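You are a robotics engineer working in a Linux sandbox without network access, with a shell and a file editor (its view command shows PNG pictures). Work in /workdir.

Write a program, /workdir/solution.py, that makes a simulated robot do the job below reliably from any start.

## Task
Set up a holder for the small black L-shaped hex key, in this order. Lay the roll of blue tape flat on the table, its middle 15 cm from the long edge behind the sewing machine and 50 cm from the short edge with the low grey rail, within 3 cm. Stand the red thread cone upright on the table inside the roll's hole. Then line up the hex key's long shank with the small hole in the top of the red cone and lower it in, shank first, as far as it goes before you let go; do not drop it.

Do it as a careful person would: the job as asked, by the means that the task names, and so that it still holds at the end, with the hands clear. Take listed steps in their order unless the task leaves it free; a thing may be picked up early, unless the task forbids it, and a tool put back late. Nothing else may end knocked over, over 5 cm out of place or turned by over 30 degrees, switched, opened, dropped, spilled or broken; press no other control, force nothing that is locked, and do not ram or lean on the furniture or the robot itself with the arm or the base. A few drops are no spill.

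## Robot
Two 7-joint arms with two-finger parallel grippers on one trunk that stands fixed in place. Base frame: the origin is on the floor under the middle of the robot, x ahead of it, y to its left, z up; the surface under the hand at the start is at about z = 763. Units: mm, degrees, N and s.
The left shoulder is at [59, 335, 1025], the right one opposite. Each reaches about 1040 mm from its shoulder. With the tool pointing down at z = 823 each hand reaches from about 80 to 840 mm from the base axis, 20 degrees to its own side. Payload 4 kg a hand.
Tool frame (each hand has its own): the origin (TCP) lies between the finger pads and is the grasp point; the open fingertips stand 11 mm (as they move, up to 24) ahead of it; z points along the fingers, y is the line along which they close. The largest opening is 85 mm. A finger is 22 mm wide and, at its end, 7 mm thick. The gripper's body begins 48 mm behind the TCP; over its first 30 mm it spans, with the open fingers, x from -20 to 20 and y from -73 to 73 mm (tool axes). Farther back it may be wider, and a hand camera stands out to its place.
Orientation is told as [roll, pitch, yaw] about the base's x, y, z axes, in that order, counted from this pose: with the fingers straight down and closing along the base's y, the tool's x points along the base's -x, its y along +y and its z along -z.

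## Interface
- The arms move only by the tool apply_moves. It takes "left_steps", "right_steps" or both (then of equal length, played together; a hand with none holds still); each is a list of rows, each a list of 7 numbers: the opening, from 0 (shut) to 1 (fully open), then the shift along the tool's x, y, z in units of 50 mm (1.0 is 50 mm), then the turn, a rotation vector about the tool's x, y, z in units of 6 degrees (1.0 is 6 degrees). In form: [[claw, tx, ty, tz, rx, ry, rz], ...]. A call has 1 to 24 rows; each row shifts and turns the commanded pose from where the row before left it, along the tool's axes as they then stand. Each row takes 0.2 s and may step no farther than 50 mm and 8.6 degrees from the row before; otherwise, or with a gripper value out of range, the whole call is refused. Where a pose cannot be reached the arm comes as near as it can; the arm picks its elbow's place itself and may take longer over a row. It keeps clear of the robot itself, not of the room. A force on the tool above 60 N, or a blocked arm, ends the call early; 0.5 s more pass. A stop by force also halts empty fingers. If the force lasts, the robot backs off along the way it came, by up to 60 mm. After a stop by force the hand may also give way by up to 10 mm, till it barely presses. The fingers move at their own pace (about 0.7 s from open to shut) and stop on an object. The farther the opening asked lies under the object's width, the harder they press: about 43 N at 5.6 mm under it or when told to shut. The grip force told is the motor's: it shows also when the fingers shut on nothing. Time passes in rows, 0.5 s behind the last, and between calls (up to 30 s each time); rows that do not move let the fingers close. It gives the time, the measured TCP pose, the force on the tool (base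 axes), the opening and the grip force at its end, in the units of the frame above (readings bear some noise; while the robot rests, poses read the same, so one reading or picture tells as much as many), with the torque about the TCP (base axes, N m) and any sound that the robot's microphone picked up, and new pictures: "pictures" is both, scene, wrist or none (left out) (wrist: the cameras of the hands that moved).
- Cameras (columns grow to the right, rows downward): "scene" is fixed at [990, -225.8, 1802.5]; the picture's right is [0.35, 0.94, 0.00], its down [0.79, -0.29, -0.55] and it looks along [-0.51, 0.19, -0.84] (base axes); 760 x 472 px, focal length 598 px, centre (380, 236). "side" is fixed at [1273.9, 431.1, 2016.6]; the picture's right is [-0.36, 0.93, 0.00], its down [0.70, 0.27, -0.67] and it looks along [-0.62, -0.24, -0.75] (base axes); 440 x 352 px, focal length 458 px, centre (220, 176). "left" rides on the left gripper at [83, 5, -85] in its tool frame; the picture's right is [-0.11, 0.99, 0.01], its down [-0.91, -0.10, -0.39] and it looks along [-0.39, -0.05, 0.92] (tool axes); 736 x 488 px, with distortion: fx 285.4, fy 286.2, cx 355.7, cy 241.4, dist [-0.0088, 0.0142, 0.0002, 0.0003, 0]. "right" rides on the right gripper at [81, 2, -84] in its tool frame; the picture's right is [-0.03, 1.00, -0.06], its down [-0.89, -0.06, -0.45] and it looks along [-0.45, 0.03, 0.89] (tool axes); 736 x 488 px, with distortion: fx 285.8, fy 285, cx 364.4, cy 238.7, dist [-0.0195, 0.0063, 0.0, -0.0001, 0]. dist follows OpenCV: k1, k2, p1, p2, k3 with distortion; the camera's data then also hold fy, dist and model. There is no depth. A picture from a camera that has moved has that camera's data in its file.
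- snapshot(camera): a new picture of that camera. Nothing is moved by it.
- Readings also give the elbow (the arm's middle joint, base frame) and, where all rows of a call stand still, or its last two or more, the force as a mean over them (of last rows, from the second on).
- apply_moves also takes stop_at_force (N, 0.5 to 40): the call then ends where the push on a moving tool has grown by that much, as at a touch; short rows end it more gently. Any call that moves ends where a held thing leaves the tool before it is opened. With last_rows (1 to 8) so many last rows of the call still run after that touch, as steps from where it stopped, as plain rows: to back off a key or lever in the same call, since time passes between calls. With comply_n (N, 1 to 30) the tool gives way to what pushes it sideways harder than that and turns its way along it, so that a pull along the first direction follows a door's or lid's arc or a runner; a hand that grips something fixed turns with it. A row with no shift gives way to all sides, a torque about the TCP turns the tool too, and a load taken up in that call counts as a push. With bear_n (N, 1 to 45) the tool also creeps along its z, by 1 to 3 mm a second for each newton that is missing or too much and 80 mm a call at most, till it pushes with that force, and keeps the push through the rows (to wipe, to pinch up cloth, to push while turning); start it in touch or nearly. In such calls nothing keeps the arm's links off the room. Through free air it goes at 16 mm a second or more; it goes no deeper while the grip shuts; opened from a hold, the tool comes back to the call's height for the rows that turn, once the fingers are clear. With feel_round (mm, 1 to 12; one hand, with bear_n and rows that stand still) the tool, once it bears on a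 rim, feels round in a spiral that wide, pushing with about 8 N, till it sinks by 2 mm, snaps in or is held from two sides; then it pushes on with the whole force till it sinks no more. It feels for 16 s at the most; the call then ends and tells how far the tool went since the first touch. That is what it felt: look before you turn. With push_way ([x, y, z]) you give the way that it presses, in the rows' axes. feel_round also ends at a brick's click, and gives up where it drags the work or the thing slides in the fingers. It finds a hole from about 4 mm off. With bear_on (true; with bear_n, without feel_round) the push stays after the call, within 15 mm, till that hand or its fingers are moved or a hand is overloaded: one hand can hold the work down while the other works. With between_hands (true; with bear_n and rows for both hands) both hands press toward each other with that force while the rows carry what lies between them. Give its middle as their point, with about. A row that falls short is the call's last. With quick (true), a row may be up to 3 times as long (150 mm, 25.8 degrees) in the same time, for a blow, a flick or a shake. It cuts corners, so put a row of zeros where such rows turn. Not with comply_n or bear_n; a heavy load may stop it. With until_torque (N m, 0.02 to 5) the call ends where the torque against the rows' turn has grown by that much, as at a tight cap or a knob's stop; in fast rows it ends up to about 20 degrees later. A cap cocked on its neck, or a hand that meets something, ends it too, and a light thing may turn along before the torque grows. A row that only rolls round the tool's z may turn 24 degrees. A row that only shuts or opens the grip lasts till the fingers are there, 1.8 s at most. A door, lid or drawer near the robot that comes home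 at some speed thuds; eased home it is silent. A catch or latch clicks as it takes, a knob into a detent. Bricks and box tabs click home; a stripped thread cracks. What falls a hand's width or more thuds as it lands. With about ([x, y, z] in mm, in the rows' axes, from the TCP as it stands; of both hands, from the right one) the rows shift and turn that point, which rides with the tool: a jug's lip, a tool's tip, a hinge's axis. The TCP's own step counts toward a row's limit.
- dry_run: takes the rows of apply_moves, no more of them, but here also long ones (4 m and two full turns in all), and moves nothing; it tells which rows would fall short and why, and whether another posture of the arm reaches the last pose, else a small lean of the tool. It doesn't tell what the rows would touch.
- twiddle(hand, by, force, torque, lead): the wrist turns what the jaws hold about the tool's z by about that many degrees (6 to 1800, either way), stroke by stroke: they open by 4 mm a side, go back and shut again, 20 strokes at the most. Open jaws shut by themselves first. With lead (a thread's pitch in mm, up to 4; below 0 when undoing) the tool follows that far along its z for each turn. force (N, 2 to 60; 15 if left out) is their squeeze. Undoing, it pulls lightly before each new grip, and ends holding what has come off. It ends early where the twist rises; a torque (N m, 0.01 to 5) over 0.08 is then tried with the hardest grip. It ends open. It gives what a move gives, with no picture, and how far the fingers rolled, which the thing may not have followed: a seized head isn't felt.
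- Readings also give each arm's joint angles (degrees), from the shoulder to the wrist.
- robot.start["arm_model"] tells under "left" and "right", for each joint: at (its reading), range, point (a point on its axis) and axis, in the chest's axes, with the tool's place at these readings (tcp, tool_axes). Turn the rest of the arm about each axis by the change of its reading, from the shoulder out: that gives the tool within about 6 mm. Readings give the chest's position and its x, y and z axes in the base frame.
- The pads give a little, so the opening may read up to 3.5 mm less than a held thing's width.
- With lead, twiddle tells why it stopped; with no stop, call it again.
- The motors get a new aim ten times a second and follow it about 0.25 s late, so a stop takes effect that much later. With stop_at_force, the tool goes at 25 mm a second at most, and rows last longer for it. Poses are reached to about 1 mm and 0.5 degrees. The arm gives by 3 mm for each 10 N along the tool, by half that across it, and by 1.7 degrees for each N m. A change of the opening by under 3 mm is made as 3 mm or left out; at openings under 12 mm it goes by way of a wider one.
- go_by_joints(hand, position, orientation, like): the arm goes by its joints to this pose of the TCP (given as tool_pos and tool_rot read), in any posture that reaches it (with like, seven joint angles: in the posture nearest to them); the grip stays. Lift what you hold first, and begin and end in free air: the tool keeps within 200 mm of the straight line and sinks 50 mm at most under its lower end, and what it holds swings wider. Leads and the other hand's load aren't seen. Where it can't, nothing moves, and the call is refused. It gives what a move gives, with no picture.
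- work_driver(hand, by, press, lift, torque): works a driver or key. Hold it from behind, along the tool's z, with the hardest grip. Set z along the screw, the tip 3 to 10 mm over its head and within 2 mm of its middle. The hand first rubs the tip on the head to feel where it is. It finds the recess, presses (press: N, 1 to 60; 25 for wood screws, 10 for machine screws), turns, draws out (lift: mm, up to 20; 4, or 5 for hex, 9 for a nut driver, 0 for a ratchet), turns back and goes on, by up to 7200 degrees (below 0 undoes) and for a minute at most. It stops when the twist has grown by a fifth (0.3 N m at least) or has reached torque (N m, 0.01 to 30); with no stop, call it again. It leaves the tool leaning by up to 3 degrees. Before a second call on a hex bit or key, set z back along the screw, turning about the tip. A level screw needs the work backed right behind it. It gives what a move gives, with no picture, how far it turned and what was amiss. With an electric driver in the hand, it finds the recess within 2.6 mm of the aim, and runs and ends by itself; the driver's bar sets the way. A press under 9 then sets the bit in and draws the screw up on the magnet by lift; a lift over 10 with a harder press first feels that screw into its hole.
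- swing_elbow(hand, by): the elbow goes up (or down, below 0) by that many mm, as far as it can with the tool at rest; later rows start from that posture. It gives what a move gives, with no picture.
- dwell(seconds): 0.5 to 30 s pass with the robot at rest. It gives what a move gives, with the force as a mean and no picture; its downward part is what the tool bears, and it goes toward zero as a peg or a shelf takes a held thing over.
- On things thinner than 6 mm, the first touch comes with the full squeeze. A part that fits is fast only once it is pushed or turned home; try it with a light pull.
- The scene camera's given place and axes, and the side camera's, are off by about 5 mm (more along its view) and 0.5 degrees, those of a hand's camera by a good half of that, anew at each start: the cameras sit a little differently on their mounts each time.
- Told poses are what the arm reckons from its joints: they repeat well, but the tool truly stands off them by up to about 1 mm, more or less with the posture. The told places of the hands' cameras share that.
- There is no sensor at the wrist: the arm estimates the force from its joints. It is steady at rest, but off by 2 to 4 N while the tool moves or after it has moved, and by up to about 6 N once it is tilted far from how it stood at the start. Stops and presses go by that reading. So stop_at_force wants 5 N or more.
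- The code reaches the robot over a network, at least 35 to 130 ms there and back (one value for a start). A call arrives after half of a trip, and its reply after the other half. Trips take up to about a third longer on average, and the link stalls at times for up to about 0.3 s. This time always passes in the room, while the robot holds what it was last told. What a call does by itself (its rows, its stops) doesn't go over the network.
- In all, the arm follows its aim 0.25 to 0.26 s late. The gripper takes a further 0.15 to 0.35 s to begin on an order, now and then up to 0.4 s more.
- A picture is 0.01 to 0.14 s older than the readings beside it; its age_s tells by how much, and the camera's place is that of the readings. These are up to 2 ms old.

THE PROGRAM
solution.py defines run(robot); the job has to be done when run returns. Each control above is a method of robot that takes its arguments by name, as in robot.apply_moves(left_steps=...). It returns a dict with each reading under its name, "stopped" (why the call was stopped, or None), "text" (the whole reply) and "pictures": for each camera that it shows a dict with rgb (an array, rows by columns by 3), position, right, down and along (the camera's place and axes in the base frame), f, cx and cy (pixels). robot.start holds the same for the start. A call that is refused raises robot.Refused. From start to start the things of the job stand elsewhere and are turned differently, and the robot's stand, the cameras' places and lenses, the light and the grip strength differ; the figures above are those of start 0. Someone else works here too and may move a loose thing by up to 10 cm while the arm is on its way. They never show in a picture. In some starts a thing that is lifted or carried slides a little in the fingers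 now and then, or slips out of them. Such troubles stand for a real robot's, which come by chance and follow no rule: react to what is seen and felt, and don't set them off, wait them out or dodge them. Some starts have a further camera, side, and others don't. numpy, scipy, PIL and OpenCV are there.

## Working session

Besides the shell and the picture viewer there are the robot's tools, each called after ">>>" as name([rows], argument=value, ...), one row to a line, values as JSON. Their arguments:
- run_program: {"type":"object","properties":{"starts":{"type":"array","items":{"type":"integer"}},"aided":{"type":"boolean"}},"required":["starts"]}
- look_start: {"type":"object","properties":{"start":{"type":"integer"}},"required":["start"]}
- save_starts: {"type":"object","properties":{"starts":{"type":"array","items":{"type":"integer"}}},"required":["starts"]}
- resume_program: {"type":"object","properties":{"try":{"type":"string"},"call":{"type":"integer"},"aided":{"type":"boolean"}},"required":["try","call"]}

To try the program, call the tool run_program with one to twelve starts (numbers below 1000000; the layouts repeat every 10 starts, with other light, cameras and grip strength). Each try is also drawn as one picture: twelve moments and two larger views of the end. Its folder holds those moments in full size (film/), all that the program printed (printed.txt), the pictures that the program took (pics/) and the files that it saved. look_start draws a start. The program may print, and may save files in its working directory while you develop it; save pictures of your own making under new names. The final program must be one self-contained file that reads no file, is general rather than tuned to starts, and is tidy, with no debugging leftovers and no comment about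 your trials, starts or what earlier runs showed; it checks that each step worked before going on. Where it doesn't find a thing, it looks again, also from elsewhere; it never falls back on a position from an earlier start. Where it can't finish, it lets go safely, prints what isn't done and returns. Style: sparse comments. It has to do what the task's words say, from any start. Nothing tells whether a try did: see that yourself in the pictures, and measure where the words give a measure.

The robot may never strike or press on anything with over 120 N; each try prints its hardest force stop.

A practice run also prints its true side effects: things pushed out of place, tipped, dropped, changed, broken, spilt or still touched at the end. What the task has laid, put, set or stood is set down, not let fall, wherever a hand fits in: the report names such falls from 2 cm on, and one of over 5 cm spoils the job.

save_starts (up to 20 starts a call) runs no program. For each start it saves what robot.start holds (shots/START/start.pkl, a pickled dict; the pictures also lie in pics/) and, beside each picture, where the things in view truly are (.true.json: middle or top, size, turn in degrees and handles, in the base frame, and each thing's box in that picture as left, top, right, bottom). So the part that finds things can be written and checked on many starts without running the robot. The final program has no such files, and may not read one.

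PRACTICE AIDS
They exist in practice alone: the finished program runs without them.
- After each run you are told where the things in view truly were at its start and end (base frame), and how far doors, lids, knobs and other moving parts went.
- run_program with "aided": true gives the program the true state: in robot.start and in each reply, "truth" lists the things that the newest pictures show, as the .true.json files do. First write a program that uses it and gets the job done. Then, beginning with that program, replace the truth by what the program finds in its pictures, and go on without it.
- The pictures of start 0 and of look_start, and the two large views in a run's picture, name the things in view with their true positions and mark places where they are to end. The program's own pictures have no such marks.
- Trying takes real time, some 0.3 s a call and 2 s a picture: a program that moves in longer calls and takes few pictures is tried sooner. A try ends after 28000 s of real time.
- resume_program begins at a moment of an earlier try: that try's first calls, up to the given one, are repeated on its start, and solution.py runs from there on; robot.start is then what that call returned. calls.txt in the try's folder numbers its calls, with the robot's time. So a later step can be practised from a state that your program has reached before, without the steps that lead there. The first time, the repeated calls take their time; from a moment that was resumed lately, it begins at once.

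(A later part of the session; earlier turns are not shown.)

```bash
cd /workdir && cat dev/p3_things.py
```

```text
# ---------------------------------------------------------------- the things

def silhouette(view, points, count=60):
    """Indices of the points that lie on their convex outline in the view, and its normals there."""
    pixels = view.project(points)
    hull = cv2.convexHull(pixels.astype(np.float32))[:, 0].astype(float)
    sides = np.roll(hull, -1, 0) - hull
    ends = np.cumsum(norm(sides))
    at = (np.arange(count) + 0.5) * ends[-1] / count
    k = np.searchsorted(ends, at)
    along = unit(sides[k])
    normals = along[:, ::-1] * [1, -1]
    apart = pixels - (hull[k] + sides[k] - along * (ends[k] - at)[:, None])[:, None]
    merit = (apart * normals[:, None]).sum(-1) - 0.05 * abs((apart * along[:, None]).sum(-1))
    return merit.argmax(1), normals


def circles(radii, heights, count):
    ring = heading(np.arange(count) * 360.0 / count)
    return np.concatenate([ring * r + UP * z for r, z in zip(radii, heights)])


@dataclass(eq=False)
class Thing:
    origin: np.ndarray
    axes: np.ndarray
    size: np.ndarray

    EDGE_MARGIN = -60.0
    PLAY = (2.0, 8.0, 2.0)  # how far it may turn in the fingers, about the tool's axes

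    @cached_property
    def points(self):
        return self.origin + self.shape() @ self.axes.T

    @property
    def axis(self):
        return self.axes[:, 2]

    def carried(self, start, end):
        """The thing after the hand that holds it has gone from one pose to another."""
        turn = end[1] @ start[1].T
        return replace(self, origin=end[0] + turn @ (self.origin - start[0]), axes=turn @ self.axes)

    def pose_like(self, other, pose):
        """The pose that is to this thing what the given pose is to the other."""
        turn = self.axes @ other.axes.T
        return self.origin + turn @ (pose[0] - other.origin), turn @ pose[1]

    def grasp_like(self, other, grasp):
        return replace(self, axes=swing_onto(other.axis, self.axis) @ other.axes).pose_like(other, grasp)

    def distance(self, other):
        return max(norm(self.origin - other.origin), norm(self.top - other.top))

    @property
    def foot(self):
        return self.origin

    def set_at(self, spot, turn=0.0):
        """The thing righted, turned about the vertical and with its foot at the spot."""
        return replace(self, origin=spot, axes=spin(UP * turn) @ swing_onto(self.axis, UP) @ self.axes)

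    def in_hand(self, views, pose):
        """Fitted to the views from several turns in the fingers of the hand that holds it."""
        best = None
        for share in (0.0, 1.5, -1.5, 3.0, -3.0):
            turn = spin(share * max(self.PLAY) * pose[1][:, np.argmax(self.PLAY)])
            found = self.carried(pose, (pose[0], turn @ pose[1])).refined(
                views, (5, 1.5, 5), self.PLAY, reaches=(12, 8, 5, 3, 2), about=backed(pose, -15))
            if best is None or sum(found[1]) > sum(best[1]) + 0.03:
                best = found
            if min(best[1]) > 0.6:
                break
        return best

    def refined(self, views, shift, tilt=0.01, size=0.01, reaches=(6, 3, 2), about=None):
        """Fitted to the views, with the given freedom along and around the axes of the pose about."""
        pivot, frame = about or (self.origin, np.eye(3))

        def varied(x):
            turn = spin(frame @ x[3:6])
            return replace(self, origin=pivot + frame @ x[:3] + turn @ (self.origin - pivot),
                           axes=turn @ self.axes, size=self.size + x[6:])

        spread = np.concatenate([np.ones(3) * shift, np.ones(3) * tilt, np.ones(len(self.size)) * size])
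        x, shares = fit(lambda x: varied(x).points, lambda x, view: varied(x).outlines(view), views, spread, reaches)
        return varied(x), shares

    def inner_edge(self, view, image, least, count):
        """The outline of a hole in the top: the last points of the shape."""
        index = np.arange(len(self.points))[-count:]
        rim = self.points[index]
        inward = unit(rim.mean(0) - rim)
        return Outline(index, picture_normals(view, rim, np.cross(self.axis, inward), inward), image, least)


class Roll(Thing):
    """The origin is the middle of its underside, the size its outer radius."""
    NAME, WIDTH, OPENING, LIFT = "roll", 18.0, 45.0, 18.0
    CORE, HOLE, HEIGHT = 0.728, 0.675, 0.445  # as shares of the radius

    @property
    def radius(self):
        return self.size[0]

    @property
    def top(self):
        return self.origin + self.axis * self.HEIGHT * self.radius

    def shape(self):
        side = circles([1, 1, 1], np.linspace(0, self.HEIGHT, 3), 90)
        return np.concatenate([side, circles([self.CORE], [self.HEIGHT], 60)]) * self.radius

    def outlines(self, view):
        return [Outline(*silhouette(view, self.points[:-60]), view.blueness, 0.1, weight=0.5),
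                self.inner_edge(view, view.blueness, 0.1, 60)]

    def surrounds(self, thing):
        return norm(level(thing.origin - self.origin)) < 0.3 * self.radius

    def grasps(self):
        """Costs and poses for taking it by its wall."""
        found = []
        for way, side, lean in product(spokes(UP, 18), (1, -1), (0, 15, 25, -15)):
            frame = downward(way, lean)
            tips = self.origin + side * (1 + self.HOLE) / 2 * self.radius * frame[:, 1]
            found.append((abs(lean), backed((tips + UP * (9 + 0.18 * abs(lean)), frame), tip_reach(self.OPENING))))
        return found


class Cone(Thing):
    """The origin is the middle of its foot, the size its height."""
    NAME, WIDTH, OPENING, LIFT = "red cone", 46.0, 72.0, 38.0
    HEIGHT = 118.0

    @property
    def top(self):
        return self.origin + self.axis * self.size[0]

    @property
    def upright(self):
        return angle(self.axis, UP) < 8

    def shape(self):
        heights = np.concatenate([[8.0], np.linspace(11, 106, 14), [108.0]])
        thread = circles(np.interp(heights, [8, 11, 106, 108], [31.5, 33.0, 21.5, 20.0]), heights, 60)
        return np.concatenate([thread, circles([9.0], [self.HEIGHT], 24)]) * self.size[0] / self.HEIGHT

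    def outlines(self, view):
        found = [Outline(*silhouette(view, self.points[:-24]), view.redness, 0.08)]
        if angle(view.place - self.top, self.axis) < 60 and view.pixels_per_mm(self.top) > 0.9:
            found.append(self.inner_edge(view, np.log(view.rgb.min(2) + 0.15), 0.15, 24))
        return found

    def grasps(self):
        if angle(self.axis, UP) < 45:
            tilt = swing_onto(UP, self.axis)
            return [(abs(lean), (self.top - 13 * self.axis, tilt @ downward(way, lean)))
                    for way, lean in product(spokes(UP, 18), (0, 15, 30, 45, -15))]
        footward, place = unit(level(-self.axis)), self.origin + 80 * self.axis + 7 * UP
        return [(45 - lean, (place, downward(side * footward, side * lean)))
                for side, lean in product((1, -1), (45, 30, 15, 0))]


class Key(Thing):
    """The origin is its corner; x runs along the shank, y along the short arm, the size is their lengths."""
    NAME, WIDTH, OPENING, LIFT = "hex key", 3.0, 20.0, 18.0
    LENGTHS = (93.5, 34.5)
    EDGE_MARGIN = 20.0
    PLAY = (10.0, 6.0, 1.0)

    @property
    def shank(self):
        return self.axes[:, 0]

    @property
    def arm(self):
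        return self.axes[:, 1]

    @property
    def tip(self):
        return self.origin + self.shank * self.size[0]

    @property
    def foot(self):
        return self.origin + self.shank * 35 - UP * self.WIDTH / 2

    def set_at(self, spot, turn=0.0):
        flat = replace(self, axes=spin(UP * turn) @ swing_onto(self.axis, UP * np.sign(self.axis[2])) @ self.axes)
        return replace(flat, origin=flat.origin + spot - flat.foot)

    def grasp_like(self, other, grasp):
        return self.pose_like(other, grasp)

    def distance(self, other):
        return norm(self.points - other.points).max()

    def grasp_at(self, point, way, lean=0):
        return backed((point + UP * (0.19 * lean - self.WIDTH / 2), downward(way, lean)), tip_reach(self.OPENING))

    def grasps(self):
        return [(0.3 * along + 2 * lean, self.grasp_at(self.origin + along * self.shank, side * self.shank, lean))
                for along, side, lean in product((35, 50, 70), (1, -1), (0, 15))] + self.arm_grasps()

    def arm_grasps(self):
        """By the end of the short arm, so that the fingers stay clear of the cone."""
        point = self.origin + (self.size[1] - 4) * self.arm
        return [(0, self.grasp_at(point, -self.arm)), (40, self.grasp_at(point, self.arm))]

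    def shape(self):
        shank, arm = np.diag([*self.size, 0])[:2]
        return np.concatenate([np.outer(np.linspace(0.08, 0.94, 24), shank),
                               np.outer(np.linspace(0.2, 0.88, 10), arm), [shank, arm]])

    def outlines(self, view):
        lines = view.dark_lines(self.WIDTH * view.pixels_per_mm(self.points.mean(0)))
        ways = np.array([self.shank] * 24 + [self.arm] * 10 + [self.shank, self.arm])
        along = unit(view.project(self.points + ways) - view.project(self.points))
        return [Outline(np.arange(34), along[:34, ::-1] * [1, -1], lines, 0.1, find_ridges),
                Outline(np.arange(34, 36), along[34:], lines, 0.08, weight=2.0)]


@dataclass(eq=False)
class Table:
    """corner: where the back edge meets the rail's edge; along runs down the back edge, inward away from it."""
    corner: np.ndarray
    inward: np.ndarray

    @property
    def along(self):
        return np.cross(UP, self.inward)

    @property
    def z(self):
        return self.corner[2]

    def point(self, along, inward, height=0.0):
        return self.corner + np.stack(np.broadcast_arrays(along, inward, height), -1) @ [self.along, self.inward, UP]

    def local(self, points):
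        return (points - self.corner) @ np.column_stack([self.along, self.inward, UP])

    def under(self, point):
        return level(point) + UP * self.z

    def on_strip(self, points, margin=0.0):
        place = self.local(points)[..., :2]
        return np.all((place >= margin) & (place <= np.array(STRIP) - margin), -1)


def floor_plan(z, step):
    x, y = np.meshgrid(np.arange(0, 1400, step), np.arange(-1000, 1000, step))
    return np.stack([x, y, np.full(x.shape, z)], -1)


def locate_roll(views, z, z_spread, table=None):
    """Looks for a blue ring with a hole that is not blue."""
    step = 4.0
    grid = floor_plan(z + 24, step)
    radius = np.hypot(*np.mgrid[-24:25, -24:25]) * step
    ring, hole, around = (radius > 42) & (radius < 53), radius < 30, (radius > 82) & (radius < 94)
    pattern = (ring / ring.sum() - hole / hole.sum() - 0.5 * around / around.sum()).astype(np.float32)
    votes = sum(np.maximum(cv2.filter2D(v.seen_at(np.float32(v.blueness > 0.14), grid), -1, pattern) - 0.2, 0)
                for v in views)
    if table:
        votes = votes * table.on_strip(grid)
    if votes.max() < 0.3:
        return None
    roll = Roll(grid.reshape(-1, 3)[votes.argmax()] - UP * 24, np.eye(3), np.array([56.0]))
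    roll, shares = roll.refined(views, (15, 15, z_spread), size=5, reaches=(14, 10, 6, 4))
    return roll if max(shares) > 0.4 else None


def locate_table(views, roll):
    """Finds the back edge, which the roll lies near, and the short edge at its rail end."""
    if not roll:
        return None
    step, inside = 3.0, roll.origin
    grid = floor_plan(inside[2], step)
    places, normals, weights = [], [], []
    for view in views:
        low = view.rgb.min(2)
        light = cv2.GaussianBlur(view.seen_at(np.minimum(low, 1.0), grid), (0, 0), 1.0)
        slope = np.stack([cv2.Sobel(light, cv2.CV_32F, 1, 0), cv2.Sobel(light, cv2.CV_32F, 0, 1)], -1)
        edge = cv2.Canny(*(np.int16(s * 500) for s in np.moveaxis(slope, 2, 0)), 120, 180, L2gradient=True) > 0
        place, normal = grid[edge], np.pad(unit(slope[edge]), ((0, 0), (0, 1)))
        keep = view.covers(view.project(place - 12 * normal))
        keep &= view.seen_at(low, place - 12 * normal) < 0.72 * view.seen_at(low, place + 12 * normal)
        for depth in (12, 30, 60):
            keep &= view.seen_at(view.bare, place + depth * normal) > 0.5
        from_outside = ((view.place - place) * normal).sum(1) < 0
        places.append(place[keep])
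        normals.append(normal[keep])
        weights.append(np.where(from_outside[keep], 0.3, 1.0) * np.sqrt(view.weight))
    places, normals, weights = map(np.concatenate, (places, normals, weights))

    def best_line(way, usable, farthest):
        depth = (inside - places) @ way
        facing = usable & (normals @ way > 0.95)
        votes = np.histogram(depth[facing], np.arange(0, farthest, 3.0), weights=weights[facing] ** 0.3)[0]
        votes = np.convolve(votes, [0.3, 0.6, 0.9, 1, 0.9, 0.6, 0.3], "same")
        return votes.max(), facing & (abs(depth - 3.0 * votes.argmax() - 1.5) < 12)

    inward = max(heading(np.arange(-100, 100, 0.5)), key=lambda way: best_line(way, True, STRIP[1])[0])
    _, back = best_line(inward, True, STRIP[1])
    if back.sum() * step < 400:
        return None
    middle = np.average(places[back], 0, weights[back])
    along = np.cross(UP, inward)
    lean = np.polyfit((places[back] - middle) @ along, (places[back] - middle) @ inward, 1, w=weights[back])[0]
    inward = unit(inward - lean * along)
    along, depth = np.cross(UP, inward), (places - middle) @ inward
    _, side = best_line(along, (depth > 10) & (depth < 260), STRIP[0])
    if side.sum() * step < 100:
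        return None
    return Table(middle + along * np.average((places[side] - middle) @ along, weights=weights[side] ** 2), inward)


def red_overlap(cone, views):
    """How well the cone's thread covers what is red around it, summed over the views."""
    total = 0.0
    for view in views:
        pixels = view.project(cone.points[:-24:4])
        if view.covers(pixels).mean() < 0.5:
            continue
        margin = 15 * view.pixels_per_mm(cone.origin)
        low = np.maximum(pixels.min(0) - margin, 0).astype(int)
        high = np.minimum(pixels.max(0) + margin, view.size).astype(int)
        red = view.redness[low[1]:high[1], low[0]:high[0]] > 0.17
        model = cv2.fillConvexPoly(np.zeros(red.shape, np.uint8), cv2.convexHull(np.int32(pixels - low + 0.5)), 1) > 0
        total += ((red & model).sum() / max((red | model).sum(), 1)) ** 2
    return total


def locate_cone(views, table):
    """Tries the cone, standing and lying, at each red patch over the table."""
    guesses = []
    for view in views:
        red = cv2.morphologyEx(np.uint8(view.redness > 0.2), cv2.MORPH_OPEN, np.ones((3, 3), np.uint8))
        _, _, stats, middles = cv2.connectedComponentsWithStats(red)
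        for area, pixel in zip(stats[1:, cv2.CC_STAT_AREA], middles[1:]):
            standing, lying = view.on_plane(pixel, table.z + 52), view.on_plane(pixel, table.z + 29)
            if table.on_strip(standing, -20) and 900 < area / view.pixels_per_mm(standing) ** 2 < 16000:
                guesses.append((standing, UP))
                guesses += [(lying, unit(way - 0.12 * UP)) for way in heading(np.arange(0, 360, 20.0))]
    cones = [Cone(middle - 52 * axis, axes(axis, spokes(axis, 1)[0]), np.array([Cone.HEIGHT]))
             for middle, axis in guesses]
    if not cones:
        return None
    cone = max(cones, key=lambda c: red_overlap(c, views))
    cone, _ = cone.refined(views, (15, 15, 8), 12, reaches=(16, 12, 8, 5, 4))
    if cone.upright and cone.origin[2] < table.z + 12:
        cone = replace(cone, origin=table.under(cone.origin + 52 * cone.axis), axes=np.eye(3))
    cone, shares = cone.refined(views, (5, 5, 0.5), reaches=(5, 3))
    return cone if max(shares) > 0.45 else None


def key_in_view(view, table, area):
    """The best dark stroke of the shank's length in an area of the table, as a key, and its contrast."""
    step = 1.5
    grid = table.point(*np.meshgrid(*(np.arange(low, high, step) for low, high in area.T)), Key.WIDTH / 2)
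    seen = view.covers(view.project(grid), 6)
    if not seen.any():
        return None, 0.0
    width = Key.WIDTH * view.pixels_per_mm(grid[seen][norm(grid[seen] - view.place).argmin()])
    on_table = seen & (view.seen_at(cv2.erode(closed(view.bare, width), np.ones((3, 3), np.uint8)), grid) > 0.5)
    plan = np.minimum(view.seen_at(view.dark_lines(width), grid), 0.45) * on_table
    plan = cv2.GaussianBlur(cv2.dilate(plan, np.ones((3, 3), np.uint8)), (0, 0), 0.7) - cv2.blur(plan, (15, 15))
    middles = np.argwhere(plan > 0.08)[:, ::-1]
    if not len(middles):
        return None, 0.0
    middles = middles[::len(middles) // 2500 + 1]

    def mean_along(image, starts, ways, first, last):
        cells = np.int32(starts[..., None, :] + ways[..., None, :] * np.linspace(first, last, 6)[:, None] / step + 0.5)
        return image[np.clip(cells[..., 1], 0, len(image) - 1), np.clip(cells[..., 0], 0, image.shape[1] - 1)].mean(-1)

    ways = heading(np.arange(0, 180, 2.5))[:, :2]
    parts = np.array([mean_along(plan, middles[:, None], ways, *span)
                      for span in ((-41, -16), (-12, 12), (16, 41), (-74, -54), (54, 74))])
    scores = 0.5 * (parts[:3].mean(0) + parts[:3].min(0)) - np.maximum(parts[3:].max(0), 0)
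    best = np.unravel_index(scores.argmax(), scores.shape)
    middle, way, contrast = middles[best[0]], ways[best[1]], scores[best]
    guessed = np.where(on_table, plan, 0.4 * contrast)
    corner, shank, arm = max(((middle - end * way * half / step, end * way, side * way[::-1] * [1, -1])
                              for end, side, half in product((1, -1), (1, -1), np.arange(39, 56, step))),
                             key=lambda o: mean_along(guessed, o[0], o[2], 8, 30))
    contrast += 0.5 * mean_along(guessed, corner, arm, 8, 30)
    shank, arm = (way @ [table.along, table.inward] for way in (shank, arm))
    return Key(table.point(*(area[0] + corner * step), Key.WIDTH / 2),
               np.column_stack([shank, arm, np.cross(shank, arm)]), np.array(Key.LENGTHS)), contrast


def locate_key(views, table, near=None):
    area = np.array([(20.0, -40.0), STRIP])
    if near is not None:
        area = np.clip(table.local(near)[:2] + [[-220], [220]], *area)
    found = [(*key_in_view(view, table, area), view) for view in views]
    found = sorted((f for f in found if f[1] > 0.1), key=lambda f: -f[1])
    for key, _, view in found:
        if sum(contrast for other, contrast, _ in found if norm(other.foot - key.foot) < 35) > 0.3:
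            key, shares = key.refined([view], (5, 5, 0.01), (0.01, 0.01, 4), 2, reaches=(8, 6, 4))
            if shares[0] > 0.55:
                return key
    return None


def key_on_rim(views, cone):
    """Whether all views show the key's short arm standing out over the top of the cone."""
    ways = spokes(UP, 72)[:, None, None]
    points = (cone.top + UP * Key.WIDTH / 2 + ways * np.linspace(8, 28, 9)[:, None]
              + np.cross(UP, ways) * np.arange(-6, 7, 2.0)[:, None, None])
    contrasts = []
    for view in views:
        lines = cv2.dilate(view.dark_lines(Key.WIDTH * view.pixels_per_mm(cone.top)), np.ones((3, 3), np.uint8))
        contrasts.append(np.percentile(view.seen_at(lines, points), 25, axis=-1))
    return np.min(contrasts, 0).max() > 0.2


def locate_clutter(views, table, things):
    """Points that fill whatever else stands on the table, as far as no view sees past them."""
    grid = table.point(*np.mgrid[20:STRIP[0]:10, 20:STRIP[1]:10, 2:Cone.HEIGHT:10])
    shown, free = np.zeros((2, *grid.shape[:3]), bool)
    for view in views:
        bare = closed(view.bare, 3)
        strange = np.uint8(bare < 0.5)
        fingers = slice(int(view.centre[1]), None)
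        strange[fingers] &= view.bright[fingers] > 0.4
        for thing in things:
            outline = cv2.convexHull(np.int32(view.project(thing.points)))
            cv2.polylines(cv2.fillConvexPoly(strange, outline, 0), [outline], True, 0, 13)
        shown |= view.seen_at(np.float32(strange), grid) > 0.5
        free |= view.seen_at(bare, grid) > 0.5
    ground = cv2.morphologyEx(np.uint8(shown & ~free)[..., 0].copy(), cv2.MORPH_OPEN, np.ones((3, 3), np.uint8))
    filled = binary_dilation(ground > 0)[..., None] & binary_dilation(np.logical_and.accumulate(~free, 2))
    return grid[filled]
```

```bash
cd /workdir && cat dev/p4_kin.py dev/p5_arms.py
```

```text
# ---------------------------------------------------------------- the arms' kinematics

def line(start, end, step=30.0, turn_step=7.0, long_way=False):
    """Evenly spaced poses after start, up to end."""
    turn = Rotation.from_matrix(end[1] @ start[1].T).as_rotvec(degrees=True)
    if long_way:
        turn = turn - 360 * unit(turn)
    count = int(max(1, np.ceil(norm(end[0] - start[0]) / step), np.ceil(norm(turn) / turn_step)))
    shares = np.arange(1, count + 1)[:, None] / count
    return list(zip(start[0] + shares * (end[0] - start[0]), spin(shares * turn) @ start[1]))


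def route(poses, step=30.0, turn_step=7.0):
    return [pose for a, b in zip(poses, poses[1:]) for pose in line(a, b, step, turn_step)]


def shifted(pose, by):
    return pose[0] + by, pose[1]


def backed(pose, by):
    return shifted(pose, -by * pose[1][:, 2])


def apart(a, b):
    """The distance between two poses, a degree counting as a millimetre."""
    return max(norm(a[0] - b[0]), np.degrees(Rotation.from_matrix(a[1].T @ b[1]).magnitude()))


def zyz_angles(matrix, branch):
    return [np.arctan2(branch * matrix[1, 2], branch * matrix[0, 2]), branch * np.arccos(np.clip(matrix[2, 2], -1, 1)),
            np.arctan2(branch * matrix[2, 1], -branch * matrix[2, 0])]


class Chain:
    """One arm's joints, turned back to where they all read zero and the arm points straight up."""

    def __init__(self, start, side):
        model = start["arm_model"][side]
        chest = np.array(start["chest axes"], float)
        points = np.array([*model["point"], model["tcp"]]) @ chest + start["chest position"]
        ways = unit(np.array([*model["axis"], *model["tool_axes"]]) @ chest)
        for k, reading in enumerate(model["at"]):
            back = spin(-reading * ways[k]).T
            points[k + 1:] = (points[k + 1:] - points[k]) @ back + points[k]
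            ways[k + 1:] = ways[k + 1:] @ back
        self.base, self.links = points[0], np.diff(points, axis=0)
        self.ways, self.tool = ways[:7], axes(ways[9], ways[7])
        self.crosses = np.cross(np.eye(3), self.ways[:, None])
        self.shoulder = level(points[0]) + UP * points[1, 2]
        self.upper, self.fore, self.hand = np.diff(points[1::2, 2])
        self.limits = np.array(model["range"], float).T
        self.limits[0, 3] = 18.0  # the elbow stays bent

    def forward(self, joints):
        """The tool's pose, a point on each joint's axis, and these axes."""
        a = np.radians(joints)[:, None, None]
        turns = np.eye(3) + np.sin(a) * self.crosses + (1 - np.cos(a)) * (self.crosses @ self.crosses)
        frame, points, ways = np.eye(3), [self.base], []
        for turn, link, way in zip(turns, self.links, self.ways):
            frame = frame @ turn
            ways.append(frame @ way)
            points.append(points[-1] + frame @ link)
        return (points[-1], frame @ self.tool), np.array(points[:7]), np.array(ways)

    def slack(self, joints):
        """The room to the nearest limit; the elbow's bend needs less, as it follows from the pose alone."""
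        return (np.minimum(joints - self.limits[0], self.limits[1] - joints) * [1, 1, 1, 2.5, 1, 1, 1]).min()

    def postures(self, pose, swings=(0.0,)):
        """Joint angles for a pose, with the elbow swung by the given angles from straight up."""
        reach = backed(pose, self.hand)[0] - self.shoulder
        out = (self.upper ** 2 - self.fore ** 2 + reach @ reach) / (2 * norm(reach))
        if abs(out) >= self.upper:
            return []
        way, found = unit(reach), []
        for swing in swings:
            rise = spin(way * swing) @ axes(way, UP)[:, 0]
            upper = way * out + rise * np.sqrt(self.upper ** 2 - out ** 2)
            hinge = np.cross(rise, way)
            shoulder, elbow = (axes(link, np.cross(hinge, link)) for link in (upper, reach - upper))
            first = min((zyz_angles(shoulder, branch) for branch in (1, -1)), key=lambda q: abs(q[2]))
            for branch in (1, -1):
                last = zyz_angles(elbow.T @ pose[1] @ self.tool.T, branch)
                joints = np.array([*np.degrees(first), angle(upper, reach - upper), *np.degrees(last)])
                found.append(joints * np.sign(self.ways.sum(1)))
        return [joints for joints in found if self.slack(joints) > 5]

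    def track(self, joints, poses, slack=3.0):
        """Joint angles along the poses with the least joint motion; None if they run into a limit."""
        found = []
        for position, frame in poses:
            for _ in range(6):
                (tcp, tool), points, ways = self.forward(joints)
                error = np.concatenate([position - tcp, 100 * np.cross(tool.T, frame.T).sum(0)])
                if norm(error) < 2:
                    break
                slopes = np.vstack([np.cross(ways, tcp - points).T, 200 * ways.T])
                joints = joints + np.degrees(slopes.T @ np.linalg.solve(slopes @ slopes.T + 25 * np.eye(6), error))
            else:
                return None
            if self.slack(joints) < slack:
                return None
            found.append(joints)
        return found


# ---------------------------------------------------------------- the arms

class Arm:
    """One arm with its gripper and camera. readings is shared with the other arm."""

    def __init__(self, robot, side, readings):
        self.robot, self.side, self.readings = robot, side, readings
        self.chain = Chain(robot.start, side)
        self.opening = FULL_OPENING
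        self.load = None  # what it holds, in the tool's frame
        self.mount, self.mount_share = np.zeros(3), 0.6
        self.first_view = self.view_of(robot.start["pictures"][side])
        position, frame = self.pose
        self.eye, self.gaze = (self.first_view.place - position) @ frame, self.first_view.axes[2] @ frame

    def reading(self, name):
        return np.array(self.readings[f"{self.side}_{name}"], float)

    @property
    def pose(self):
        turn = Rotation.from_euler("xyz", self.reading("tool_rot"), degrees=True)
        return self.reading("tool_pos"), turn.as_matrix() @ TOOL_DOWN

    @property
    def joints(self):
        return self.reading("joint angles")

    @property
    def held(self):
        return self.load.carried(NOWHERE, self.pose)

    def hold(self, thing):
        self.load = thing.carried(self.pose, NOWHERE)

    def view_of(self, picture):
        if self.mount_share < 0.8 and self.reading("grip_width") > FULL_OPENING - 1:
            mount, share = calibrate(View(picture), self.pose)
            if share > self.mount_share:
                self.mount, self.mount_share = mount, share
        return View(picture, self.mount)

    def look(self):
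        return self.view_of(self.robot.snapshot(camera=self.side)["pictures"][self.side])

    def looking(self, place, target):
        """The pose in which the camera looks from a place at a target."""
        outward = level(target - self.chain.shoulder)
        frame = axes(target - place, outward) @ axes(self.gaze, heading(0.0)).T
        return place - frame @ self.eye, frame

    def call(self, control, **arguments):
        try:
            self.readings.update(control(**arguments))
        except self.robot.Refused as refusal:
            raise Setback(f"the {self.side} arm refused a move: {refusal}") from None
        return self.readings["stopped"]

    def follow(self, poses, **options):
        for first in range(0, len(poses), 24):
            part = [self.pose, *poses[first:first + 24]]
            rows = [[self.opening / FULL_OPENING, *(b[0] - a[0]) @ a[1] / 50,
                     *Rotation.from_matrix(a[1].T @ b[1]).as_rotvec(degrees=True) / 6] for a, b in zip(part, part[1:])]
            stopped = self.call(self.robot.apply_moves, **{f"{self.side}_steps": np.array(rows).tolist()}, **options)
            if stopped:
                return stopped
        return None

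    def expect_at(self, pose, stopped):
        if stopped or apart(self.pose, pose) > 8:
            raise Setback(f"the {self.side} hand did not get where it was sent: {stopped or 'out of reach'}")

    def move(self, *poses, step=30.0):
        self.expect_at(poses[-1], self.follow(route([self.pose, *poses], step)))

    def move_joints(self, pose, joints):
        angles = Rotation.from_matrix(pose[1] @ TOOL_DOWN).as_euler("xyz", degrees=True)
        self.expect_at(pose, self.call(self.robot.go_by_joints, hand=self.side, position=pose[0].tolist(),
                                       orientation=angles.tolist(), like=joints.tolist()))

    def feel(self, pose, step, expected=0.0):
        """Goes toward a pose till it touches, and returns how far short it ended.

        A stop that comes sooner than expected is tried again, as the force reading is noisy.
        """
        for _ in range(4):
            before = self.pose
            stopped = self.follow(line(before, pose, step, 2.0), stop_at_force=TOUCH_FORCE)
            if not stopped or "as was asked" not in stopped:
                self.expect_at(pose, stopped)
                return 0.0
            if apart(self.pose, pose) < expected or apart(self.pose, before) < 2:
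                break
        return apart(self.pose, pose)

    def grip(self, opening):
        self.opening = opening
        self.follow([self.pose] * 3)

    def let_go(self, opening):
        self.load = None
        self.grip(opening)


def hand_spheres(opening):
    """Spheres (x, y, z, radius, in the tool's frame) that wrap the fingers, the gripper, its camera and the wrist."""
    half, tip = opening / 2, tip_reach(opening)
    finger = np.array([*((x, half + 5, tip - back, 7) for x in (-5, 5) for back in (7, 19, 31)),
                       *np.linspace((0, half + 12, tip - 48, 18), (0, 52, -62, 22), 3)])
    body = [*((0, 0, z, 45) for z in range(-90, -280, -45)), (88, 0, -98, 35), (55, 0, -125, 30), (50, 0, -175, 45)]
    return np.concatenate([finger, finger * [1, -1, 1, 1], body])


def in_poses(points, poses):
    return np.array([position + points @ frame.T for position, frame in poses])


def crowding(gap):
    return np.maximum(AMPLE_GAP - gap, 0)


class Space:
    """The room that one arm has, between the things on the table and the rest of the robot."""
    LINK_RADIUS = 50.0

    def __init__(self, table, obstacles, chain, other_chain, other_joints):
        self.table, self.chain = table, chain
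        pose, points, _ = other_chain.forward(other_joints)
        robot = [in_poses(hand_spheres(FULL_OPENING)[:, :3], [pose])[0],
                 np.linspace(points[1], points[3], 12), np.linspace(points[3], points[5], 10),
                 np.linspace(chain.shoulder - 280 * UP, chain.shoulder, 8), np.linspace(700 * UP, 1800 * UP, 25)]
        self.robot, self.obstacles = cKDTree(np.concatenate(robot)), cKDTree(obstacles)

    def gaps(self, centres, radii):
        places = self.table.local(centres)
        reach = np.max(radii) + AMPLE_GAP
        return np.min([self.obstacles.query(centres, distance_upper_bound=reach)[0],
                       self.robot.query(centres, distance_upper_bound=reach + self.LINK_RADIUS)[0] - self.LINK_RADIUS,
                       *(((fixture - places) * [1, 1, -1]).max(-1) for fixture in FIXTURES),
                       STRIP[0] - places[..., 0]], 0) - radii

    def hand_gaps(self, poses, opening, load=None):
        spheres = hand_spheres(opening)
        if load:
            spheres = np.concatenate([spheres, np.pad(load.points[::len(load.points) // 75 + 1], ((0, 0), (0, 1)))])
        centres, radii = in_poses(spheres[:, :3], poses), spheres[:, 3]
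        return np.where(centres[..., 2] - radii < self.table.z - 4, 0, self.gaps(centres, radii)).min(1)

    def track(self, joints, poses, slack=8.0):
        """The joint angles at the last pose, if the arm gets through all of them with its forearm clear."""
        path = self.chain.track(joints, poses, slack)
        if path is None:
            return None
        points = np.array([self.chain.forward(joints)[1] for joints in path[::-3]])
        forearm = np.linspace(points[:, 3], points[:, 5], 6)
        clear = min(self.gaps(forearm, self.LINK_RADIUS).min(), forearm[..., 2].min() - self.table.z - self.LINK_RADIUS)
        return path[-1] if clear > 2 * slack else None

    def passage(self, start, end, opening, load, long_way=False):
        """The best clear way for the hand and its load: straight, round a side, or else over the top."""
        poses = [start, *line(start, end, 25.0, 12.0, long_way)]
        ramp = np.clip((0.5 - abs(np.linspace(-0.5, 0.5, len(poses)))) / 0.35, 0, 1)[:, None]
        side = np.cross(UP, unit(level(end[0] - start[0])))
        detours = [(0, 0 * ramp)] + [(400 + rise, UP * rise + 0 * ramp) for rise in (70, 130, 180)]
        for offset in (sign * size for size in range(30, 250, 35) for sign in (1, -1)):
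            detours += [(0.3 * abs(offset), side * offset * ramp), (0.6 * abs(offset), side * offset + 0 * ramp)]
        best, least = None, np.inf
        for cost, offsets in sorted(detours, key=lambda detour: detour[0]):
            if cost > least:
                break
            way = route([start, *map(shifted, poses, offsets), end], 26.0, 13.0)
            gaps = self.hand_gaps(way, opening, load)
            overhang = np.maximum(60 - self.table.local(np.array([p for p, _ in way]))[:, :2].min(1), 0)
            cost += 3 * crowding(gaps).max() + 3 * crowding(gaps).mean() + 8 * overhang.mean()
            if gaps.min() > min(LEAST_GAP, gaps[0] - 1) and cost < least:
                best, least = way, cost
        return best

    def ways(self, start, load, endings):
        """Clear ways to carry the load from start through one of the endings, with that ending."""
        opening = load.WIDTH
        for ending in endings:
            if not all(self.chain.postures(pose, SWINGS[:5]) for pose in ending):
                continue
            if self.hand_gaps(route(ending), load.OPENING).min() < LEAST_GAP:
                continue
            if self.hand_gaps([ending[0], *route(ending[:-1])], opening, load).min() < LEAST_GAP:
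                continue
            far_turn = Rotation.from_matrix(ending[0][1] @ start[1].T).magnitude() > np.radians(110)
            for long_way in (False, True)[:1 + far_turn]:
                way = self.passage(start, ending[0], opening, load, long_way)
                if way:
                    yield way, ending
```

```bash
cd /workdir && cat dev/p6_job.py
```

```text
# ---------------------------------------------------------------- the job

class Job:
    def __init__(self, robot):
        readings = dict(robot.start)
        self.robot = robot
        self.arms = [Arm(robot, side, readings) for side in ("right", "left")]
        self.table = None
        self.things = {}
        self.clutter = np.zeros((0, 3))
        self.rests = {}
        self.key_let_go = False
        self.undone = list(STEPS)

    @property
    def goal(self):
        return self.table.point(GOAL_FROM_RAIL_EDGE, GOAL_FROM_BACK_EDGE)

    def other(self, arm):
        return self.arms[arm is self.arms[0]]

    def space(self, arm, without=(), other_at_rest=False):
        other = self.other(arm)
        obstacles = [self.clutter] + [thing.points for kind, thing in self.things.items() if kind not in without]
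        return Space(self.table, np.concatenate(obstacles), arm.chain, other.chain,
                     self.rests[other][1] if other_at_rest else other.joints)

    # ---- getting about

    def aloft(self, pose):
        return backed(pose, max(self.table.z + TRAVEL_HEIGHT - pose[0][2], 0) / max(-pose[1][2, 2], 0.5))

    def rise(self, arm):
        pose, space = arm.pose, self.space(arm)
        missing = self.table.z + TRAVEL_HEIGHT - pose[0][2]
        if missing < 10:
            return
        homeward = unit(level(arm.chain.shoulder - pose[0]))
        ends = [shifted(pose, missing * (UP + share * homeward)) for share in (0, 0.5, 1)]
        if pose[1][2, 2] < -0.5:
            ends.insert(0, self.aloft(pose))
        arm.move(next((end for end in ends if space.track(arm.joints, line(pose, end), 1.0) is not None), ends[0]))

    def travel(self, arm, pose, joints):
        if abs(arm.joints - joints).max() < 5 and apart(arm.pose, pose) < 5:
            return
        self.rise(arm)
        arm.move_joints(pose, joints)

    def viewpoint(self, arm, target, places):
        """A pose and posture to look at a target from the first of the places that can be had, or nearer home."""
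        space = self.space(arm)
        for pull, place in product(range(0, 500, 40), places):
            pose = arm.looking(place + pull * unit(level(arm.chain.shoulder - place)), target)
            if space.hand_gaps([pose], FULL_OPENING)[0] > AMPLE_GAP - 1:
                for joints in arm.chain.postures(pose, SWINGS[:3]):
                    if space.track(joints, [pose], 12.0) is not None:
                        return pose, joints
        return None

    def look_at(self, arm, target, places):
        viewpoint = self.viewpoint(arm, target, places)
        if not viewpoint:
            return []
        self.travel(arm, *viewpoint)
        return [arm.look()]

    def park(self, arm):
        if arm not in self.rests:
            along, aim = (200, 300) if arm.side == "right" else (820, 720)
            rest = self.viewpoint(arm, self.table.point(aim, 130), [self.table.point(along, 160, 450)])
            self.rests[arm] = rest or (arm.pose, arm.joints)
        self.travel(arm, *self.rests[arm])

    # ---- looking

    def find_table(self):
        fixed = [View(picture, weight=0.05) for name, picture in self.robot.start["pictures"].items()
                 if name in ("scene", "side")]
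        views = [arm.first_view for arm in self.arms] + fixed
        for tilt in (25, 20, -60, 0):
            self.table = locate_table(views, locate_roll(views, ROUGH_TABLE_Z, 20))
            if self.table:
                break
            for arm in self.arms:
                arm.follow(line(arm.pose, (arm.pose[0] + 20 * UP, spin([0, tilt, 0]) @ arm.pose[1])))
                views.append(arm.look())
        else:
            raise Setback("the table's edges or the roll are not in sight")
        views = self.survey()
        self.touch_table()
        self.table = locate_table(views, self.locate(Roll, views)) or self.table

    def touch_table(self):
        """Takes the table's height from a light touch on a free spot."""
        for spot, arm in product(self.free_spots(self.table.point(300, 150)), self.arms):
            pose = backed((spot, downward(unit(level(spot - arm.chain.shoulder)), 0)), tip_reach(Key.OPENING))
            for joints in arm.chain.postures(self.aloft(pose)):
                if self.space(arm).track(joints, line(self.aloft(pose), pose)) is not None:
                    self.travel(arm, self.aloft(pose), joints)
                    arm.opening = Key.OPENING
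                    arm.move(backed(pose, 25))
                    if arm.feel(backed(pose, -20), 2.5):
                        self.table.corner[2] += arm.pose[0][2] - pose[0][2]
                    return

    def locate(self, kind, views, near=None):
        if kind is Roll:
            thing = locate_roll(views, self.table.z, 0.5, self.table)
        elif kind is Cone:
            thing = locate_cone(views, self.table)
        else:
            thing = locate_key(views, self.table, near)
        self.things.pop(kind, None)
        if thing:
            self.things[kind] = thing
        return thing

    def survey(self):
        for arm in sorted(self.arms, key=lambda arm: -arm.pose[0][2]):
            self.park(arm)
        views = [arm.look() for arm in self.arms]
        for kind in (Roll, Cone, Key):
            self.locate(kind, views)
        self.clutter = locate_clutter(views, self.table, self.things.values())
        return views

    def find(self, kind):
        """The thing as last seen, or as found by a closer look at each part of the table."""
        for along, inward in product((400, 620, 180, 840), (130, 330)):
            if kind in self.things:
                break
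            arm, target = self.arms[along > 500], self.table.point(along, inward)
            self.park(self.other(arm))
            views = self.look_at(arm, target, [self.table.point(along, min(inward + 60, 300), 360)])
            if views:
                self.locate(kind, views)
        if kind not in self.things:
            raise Setback(f"the {kind.NAME} is nowhere to be seen")
        return self.things[kind]

    # ---- taking and putting

    def plan(self, thing, grasps, endings):
        """An arm, a grasp and the posture over it from which the thing can be carried through one of the endings."""
        options = []
        for arm in self.arms:
            space = self.space(arm, [type(thing)], other_at_rest=True)
            for cost, grasp in grasps:
                if arm.chain.postures(grasp, SWINGS[:5]) and self.table.on_strip(grasp[0], thing.EDGE_MARGIN):
                    gap = space.hand_gaps([backed(grasp, back) for back in (0, 30, 60, 100)], thing.OPENING).min()
                    outward = level(grasp[0] - arm.chain.shoulder)
                    cost += 0.1 * angle(level(grasp[1][:, 0]), outward) + 0.05 * norm(outward) + 2 * crowding(gap)
                    if gap > LEAST_GAP:
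                        options.append((cost, arm, space, grasp))
        for _, arm, space, grasp in sorted(options, key=lambda option: option[0])[:150]:
            entry, lifted, load = self.aloft(grasp), shifted(grasp, UP * thing.LIFT), thing.carried(grasp, NOWHERE)
            postures = [(joints, space.track(joints, route([entry, grasp, lifted])))
                        for joints in arm.chain.postures(entry, SWINGS)]
            postures = [pair for pair in postures if pair[1] is not None]
            for way, ending in islice(space.ways(lifted, load, endings(thing, grasp)), 8 if postures else 0):
                for joints, at_lift in postures:
                    if space.track(at_lift, way + route(ending)) is not None:
                        return arm, grasp, joints
        return None

    def close_in(self, arm, kind, grasp):
        """Brings the open fingers round the thing; False if it turns out to lie elsewhere."""
        arm.opening = kind.OPENING
        for back, leeway in ((120, 15), (50, 5)):
            arm.move(backed(grasp, back))
            before = self.things[kind]
            seen = self.locate(kind, [arm.look()], before.origin)
            if not seen:
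                raise Setback(f"the {kind.NAME} is no longer where it was")
            if seen.distance(before) > leeway:
                return False
            grasp = seen.grasp_like(before, grasp)
        arm.move(backed(grasp, 48))
        if kind is Key:
            arm.move(backed(grasp, 15))
            short = arm.feel(backed(grasp, -8), 1.5, 13) - 8
        else:
            short = arm.feel(grasp, 5)
        if abs(short) > 6:
            raise Setback(f"the fingers did not get round the {kind.NAME}")
        if kind is Key:
            seen = replace(seen, origin=seen.origin + UP * short)
        thing, shares = seen.refined([arm.look()], (3, 3, 0.01), (0.01, 0.01, 2), 1.0, reaches=(6, 4, 2))
        self.things[kind] = thing
        return shares[0] > 0.35 and thing.distance(seen) < 5

    def fetch(self, kind, *errands):
        """Grips and lifts a thing for the first errand (grasps, endings) that is feasible."""
        for _ in range(5):
            thing = self.things[kind]
            for grasps, endings in errands:
                plan = self.plan(thing, grasps(thing), endings)
                if plan:
                    break
            else:
                raise Setback(f"there is no way to take the {kind.NAME} where it is")
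            arm, grasp, joints = plan
            self.park(self.other(arm))
            self.travel(arm, self.aloft(grasp), joints)
            if self.close_in(arm, kind, grasp):
                arm.grip(0.0)
                arm.hold(self.things.pop(kind))
                arm.move(shifted(arm.pose, UP * kind.LIFT), step=8)
                self.check_hold(arm, [arm.look()])
                return arm, endings
        raise Setback(f"the {kind.NAME} does not stay in place")

    def check_hold(self, arm, views):
        """Measures how the thing sits in the fingers now."""
        name = arm.load.NAME
        if arm.reading("grip_width") < 0.35 * arm.load.WIDTH:
            raise Setback(f"the {name} is not in the fingers")
        held, shares = arm.held.in_hand(views, arm.pose)
        if shares[0] < 0.35:
            raise Setback(f"the {name} does not sit in the fingers as it should")
        arm.hold(held)

    def carry(self, arm, endings):
        """Carries what is held to the beginning of an ending, and returns that ending."""
        space = self.space(arm)
        for slack in (8.0, 2.0):
            for way, ending in islice(space.ways(arm.pose, arm.load, endings(arm.held, arm.pose)), 30):
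                if space.track(arm.joints, way + route(ending), slack) is not None:
                    arm.move(*way, step=20)
                    return ending
        raise Setback(f"there is no way to carry the {arm.load.NAME}")

    def set_down(self, arm, spot_in):
        """Lowers what is held onto the table, at the spot that spot_in finds in the hand's view."""
        lift = arm.load.LIFT
        for _ in range(6):
            view = arm.look()
            self.check_hold(arm, [view])
            above = arm.held.set_at(spot_in(view) + UP * lift).pose_like(arm.held, arm.pose)
            settled = apart(arm.pose, above) < 4
            arm.move(above, step=10)
            if settled:
                arm.move(above)
                if 0 < arm.feel(shifted(above, -UP * (lift + 10)), 2.5, 18) < 18:
                    return self.leave(arm)
                arm.move(above, step=10)
        raise Setback(f"the {arm.load.NAME} does not come down on the table")

    def leave(self, arm):
        arm.let_go(arm.load.OPENING)
        arm.move(backed(arm.pose, 45), step=12)

    def onto(self, spots, thing, pose, turns=(0, 25, -25, 50, -50, 80, -80, 115, -115, 150, -150, 180)):
        for spot, turn in product(spots, turns):
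            down = thing.set_at(spot, turn).pose_like(thing, pose)
            yield [shifted(down, UP * thing.LIFT), down]

    def free_spots(self, near, without=None):
        """A few spots of the table with room around them, near a point and the goal but out of the holder's way."""
        spots = self.table.point(*np.mgrid[110:900:20, 110:380:20]).reshape(-1, 3)
        others = [self.clutter, self.goal + 60 * spokes(UP, 12)]
        others += [thing.points for kind, thing in self.things.items() if kind is not without]
        room = cKDTree(np.concatenate(others)[:, :2]).query(spots[:, :2])[0]
        costs = norm(spots - self.table.under(near)) + 0.7 * norm(spots - self.goal) + 10 * np.maximum(120 - room, 0)
        for _ in range(3):
            spot = spots[costs.argmin()]
            costs[norm(spots - spot) < 100] = np.inf
            yield spot

    def aside(self, thing, pose):
        for spot in self.free_spots(pose[0], type(thing)):
            turns = sorted(range(-180, 180, 30), key=abs)
            if isinstance(thing, Key):
                turns.sort(key=lambda turn: angle(thing.set_at(spot, turn).shank, spot - self.goal) + 0.5 * abs(turn))
            yield from self.onto([spot], thing, pose, turns)

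    def put_aside(self, arm):
        ending = self.carry(arm, self.aside)
        spot = self.table.under(arm.load.carried(NOWHERE, ending[-1]).foot)
        self.set_down(arm, lambda view: spot)

    def move_aside(self, kind):
        self.put_aside(self.fetch(kind, (kind.grasps, self.aside))[0])

    def recover(self):
        """Puts down whatever is still held."""
        for arm in self.arms:
            if arm.load and arm.reading("grip_width") < 0.35 * arm.load.WIDTH:
                arm.load = None
            if arm.load:
                with suppress(Setback):
                    self.park(self.other(arm))
                    views = [arm.look() for arm in self.arms]
                    for kind, thing in list(self.things.items()):
                        self.things[kind] = self.locate(kind, views) or thing
                    self.carry(arm, self.aside)
                with suppress(Setback):
                    arm.feel(shifted(arm.pose, UP * (self.table.z - arm.pose[0][2])), 3)
                with suppress(Setback):
                    self.leave(arm)

    # ---- the three steps

    def lay_roll(self):
        radius = self.things[Roll].radius
        spots = self.goal + np.concatenate([offset * spokes(UP, 16) for offset in (0, 5, 10, 15)])
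        others = {kind: thing.points for kind, thing in self.things.items() if kind is not Roll}
        gaps = {kind: cKDTree(points[:, :2]).query(spots[:, :2])[0] - radius
                for kind, points in {**others, None: self.clutter}.items()}
        best = (norm(spots - self.goal) + 2 * np.maximum(16 - np.min(list(gaps.values()), 0), 0)).argmin()
        for kind in others:
            if gaps[kind][best] < LEAST_GAP + 3:
                return self.move_aside(kind)
        endings = partial(self.onto, [spots[best]])
        arm, _ = self.fetch(Roll, (Roll.grasps, endings))
        self.carry(arm, endings)
        self.set_down(arm, lambda view: spots[best])

    def roll_in(self, view):
        roll, shares = self.things[Roll].refined([view], (5, 5, 0.01), size=0.5, reaches=(8, 5, 3, 2))
        if shares[0] < 0.35:
            raise Setback("the roll is no longer where it was")
        self.things[Roll] = roll
        return roll.origin

    def stand_cone(self):
        if not self.things[Cone].upright:
            return self.move_aside(Cone)
        into_roll = partial(self.onto, [self.things[Roll].origin])
        arm, endings = self.fetch(Cone, (Cone.grasps, into_roll), (Cone.grasps, self.aside))
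        if endings is not into_roll:
            return self.put_aside(arm)
        self.carry(arm, endings)
        self.set_down(arm, self.roll_in)

    def key_pose(self, key, pose, way, depth):
        """The hand's pose with the key's tip that deep in the cone and its short arm pointing that way."""
        frame = np.column_stack([-UP, way, np.cross(way, UP)])
        corner = self.things[Cone].top + UP * (key.size[0] - depth) + way * np.clip(depth / 20, 0, 3.5)
        return replace(key, origin=corner, axes=frame).pose_like(key, pose)

    def into_cone(self, key, pose):
        """Endings that turn the key shank down beside the cone, bring it over the hole and lower it."""
        cone, flat = self.things[Cone], key.set_at(key.foot)
        beside = self.table.along * np.sign((key.origin - cone.origin) @ self.table.along)
        for turn in sorted(range(-180, 180, 12), key=lambda t: angle(spin(UP * t) @ flat.shank, beside) + 0.1 * abs(t)):
            place = self.table.local(cone.origin + 200 * spin(UP * turn) @ flat.shank)
            low = key.set_at(self.table.point(*np.maximum(place[:2], 100), key.LIFT), turn)
            over, inside = (self.key_pose(key, pose, low.arm, depth) for depth in (-25, key.size[0] - 15))
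            start = low.pose_like(key, pose)
            yield [start, (level(start[0]) + UP * over[0][2], over[1]), over, inside]

    def cone_in(self, views):
        cone, shares = self.things[Cone].refined(views, (5, 5, 0.01), 0.5, 1.0, reaches=(8, 5, 3, 2))
        if max(shares) < 0.4:
            raise Setback("the cone is no longer where it was")
        self.things[Cone] = cone

    def lower_key(self, arm, watch):
        """Lines the shank up with the hole and lowers it; True once the short arm rests on the rim."""
        length = arm.load.size[0]
        for depth in (-12, 25, length - 15):
            for _ in range(4):
                views = [arm.look(), *watch()]
                self.check_hold(arm, views)
                key = arm.held
                if depth < 0:
                    self.cone_in(views)
                way, now = unit(level(key.arm)), (self.things[Cone].top - key.tip)[2]
                lined_up = self.key_pose(key, arm.pose, way, now)
                if apart(arm.pose, lined_up) < 3:
                    break
                if arm.feel(lined_up, 4):
                    return False
            if arm.feel(self.key_pose(key, arm.pose, way, depth), 5 if now > 0 else 3):
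                return False
        return 0 < arm.feel(self.key_pose(arm.held, arm.pose, way, length + 5), 1.2, 10) < 13

    def insert_key(self):
        arm, endings = self.fetch(Key, (Key.arm_grasps, self.into_cone), (Key.grasps, self.aside))
        if endings != self.into_cone:
            return self.put_aside(arm)
        arm.move(self.carry(arm, endings)[1], step=15)
        view = arm.look()
        self.check_hold(arm, [view])
        self.cone_in([view])
        over = self.key_pose(arm.held, arm.pose, unit(level(arm.held.arm)), -25)
        arm.move(over, step=15)
        helper, top, ahead = self.other(arm), self.things[Cone].top, unit(level(over[1][:, 2]))
        places = [top + 200 * spin(UP * turn) @ ahead + 240 * UP for turn in (0, 30, -30, 60, -60)]
        viewpoint = self.viewpoint(helper, top + 20 * UP, places)
        if viewpoint:
            self.travel(helper, *viewpoint)
        try:
            for _ in range(3):
                if self.lower_key(arm, lambda: [helper.look()] if viewpoint else []):
                    return self.release_key(arm)
                arm.move((level(arm.pose[0]) + UP * over[0][2], arm.pose[1]), step=8)
            raise Setback("the key does not go all the way into the cone")
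        except Setback:
            arm.follow(line(arm.pose, (level(arm.pose[0]) + UP * over[0][2], arm.pose[1]), 8))
            raise

    def release_key(self, arm):
        way = arm.held.arm
        arm.let_go(14.0)
        self.key_let_go = True
        free = shifted(arm.pose, 2.5 * UP)
        arm.move(free, shifted(backed(free, 12), 6 * way), shifted(backed(free, 50), 15 * way), step=5)

    def key_is_seated(self):
        cone, views = self.things[Cone], []
        for arm, side in zip(self.arms, (-1, 1)):
            views += self.look_at(arm, cone.top, [cone.top + side * 90 * self.table.along + 240 * UP])
            self.park(arm)
        return bool(views) and key_on_rim(views, cone)

    def next_step(self):
        """Looks at the table and does the first step that is not done."""
        if not self.table:
            self.find_table()
        self.survey()
        self.undone = list(STEPS)
        roll = self.find(Roll)
        if norm(level(roll.origin - self.goal)) > 23:
            cone = self.things.get(Cone)
            return self.move_aside(Cone) if cone and roll.surrounds(cone) else self.lay_roll()
        self.undone.pop(0)
        cone = self.find(Cone)
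        if not (cone.upright and roll.surrounds(cone)):
            return self.stand_cone()
        self.undone.pop(0)
        if not (self.key_let_go and self.key_is_seated()):
            self.find(Key)
            return self.insert_key()
        self.undone.pop(0)


def run(robot):
    job = Job(robot)
    for _ in range(MOST_ROUNDS):
        try:
            job.next_step()
        except Setback as setback:
            print(f"Setback: {setback}")
            job.recover()
        if not job.undone:
            print("The holder is set up, with the key in it.")
            return
    for arm in job.arms if job.table else []:
        with suppress(Setback):
            job.park(arm)
    print("Not done: " + "; ".join(job.undone))
```

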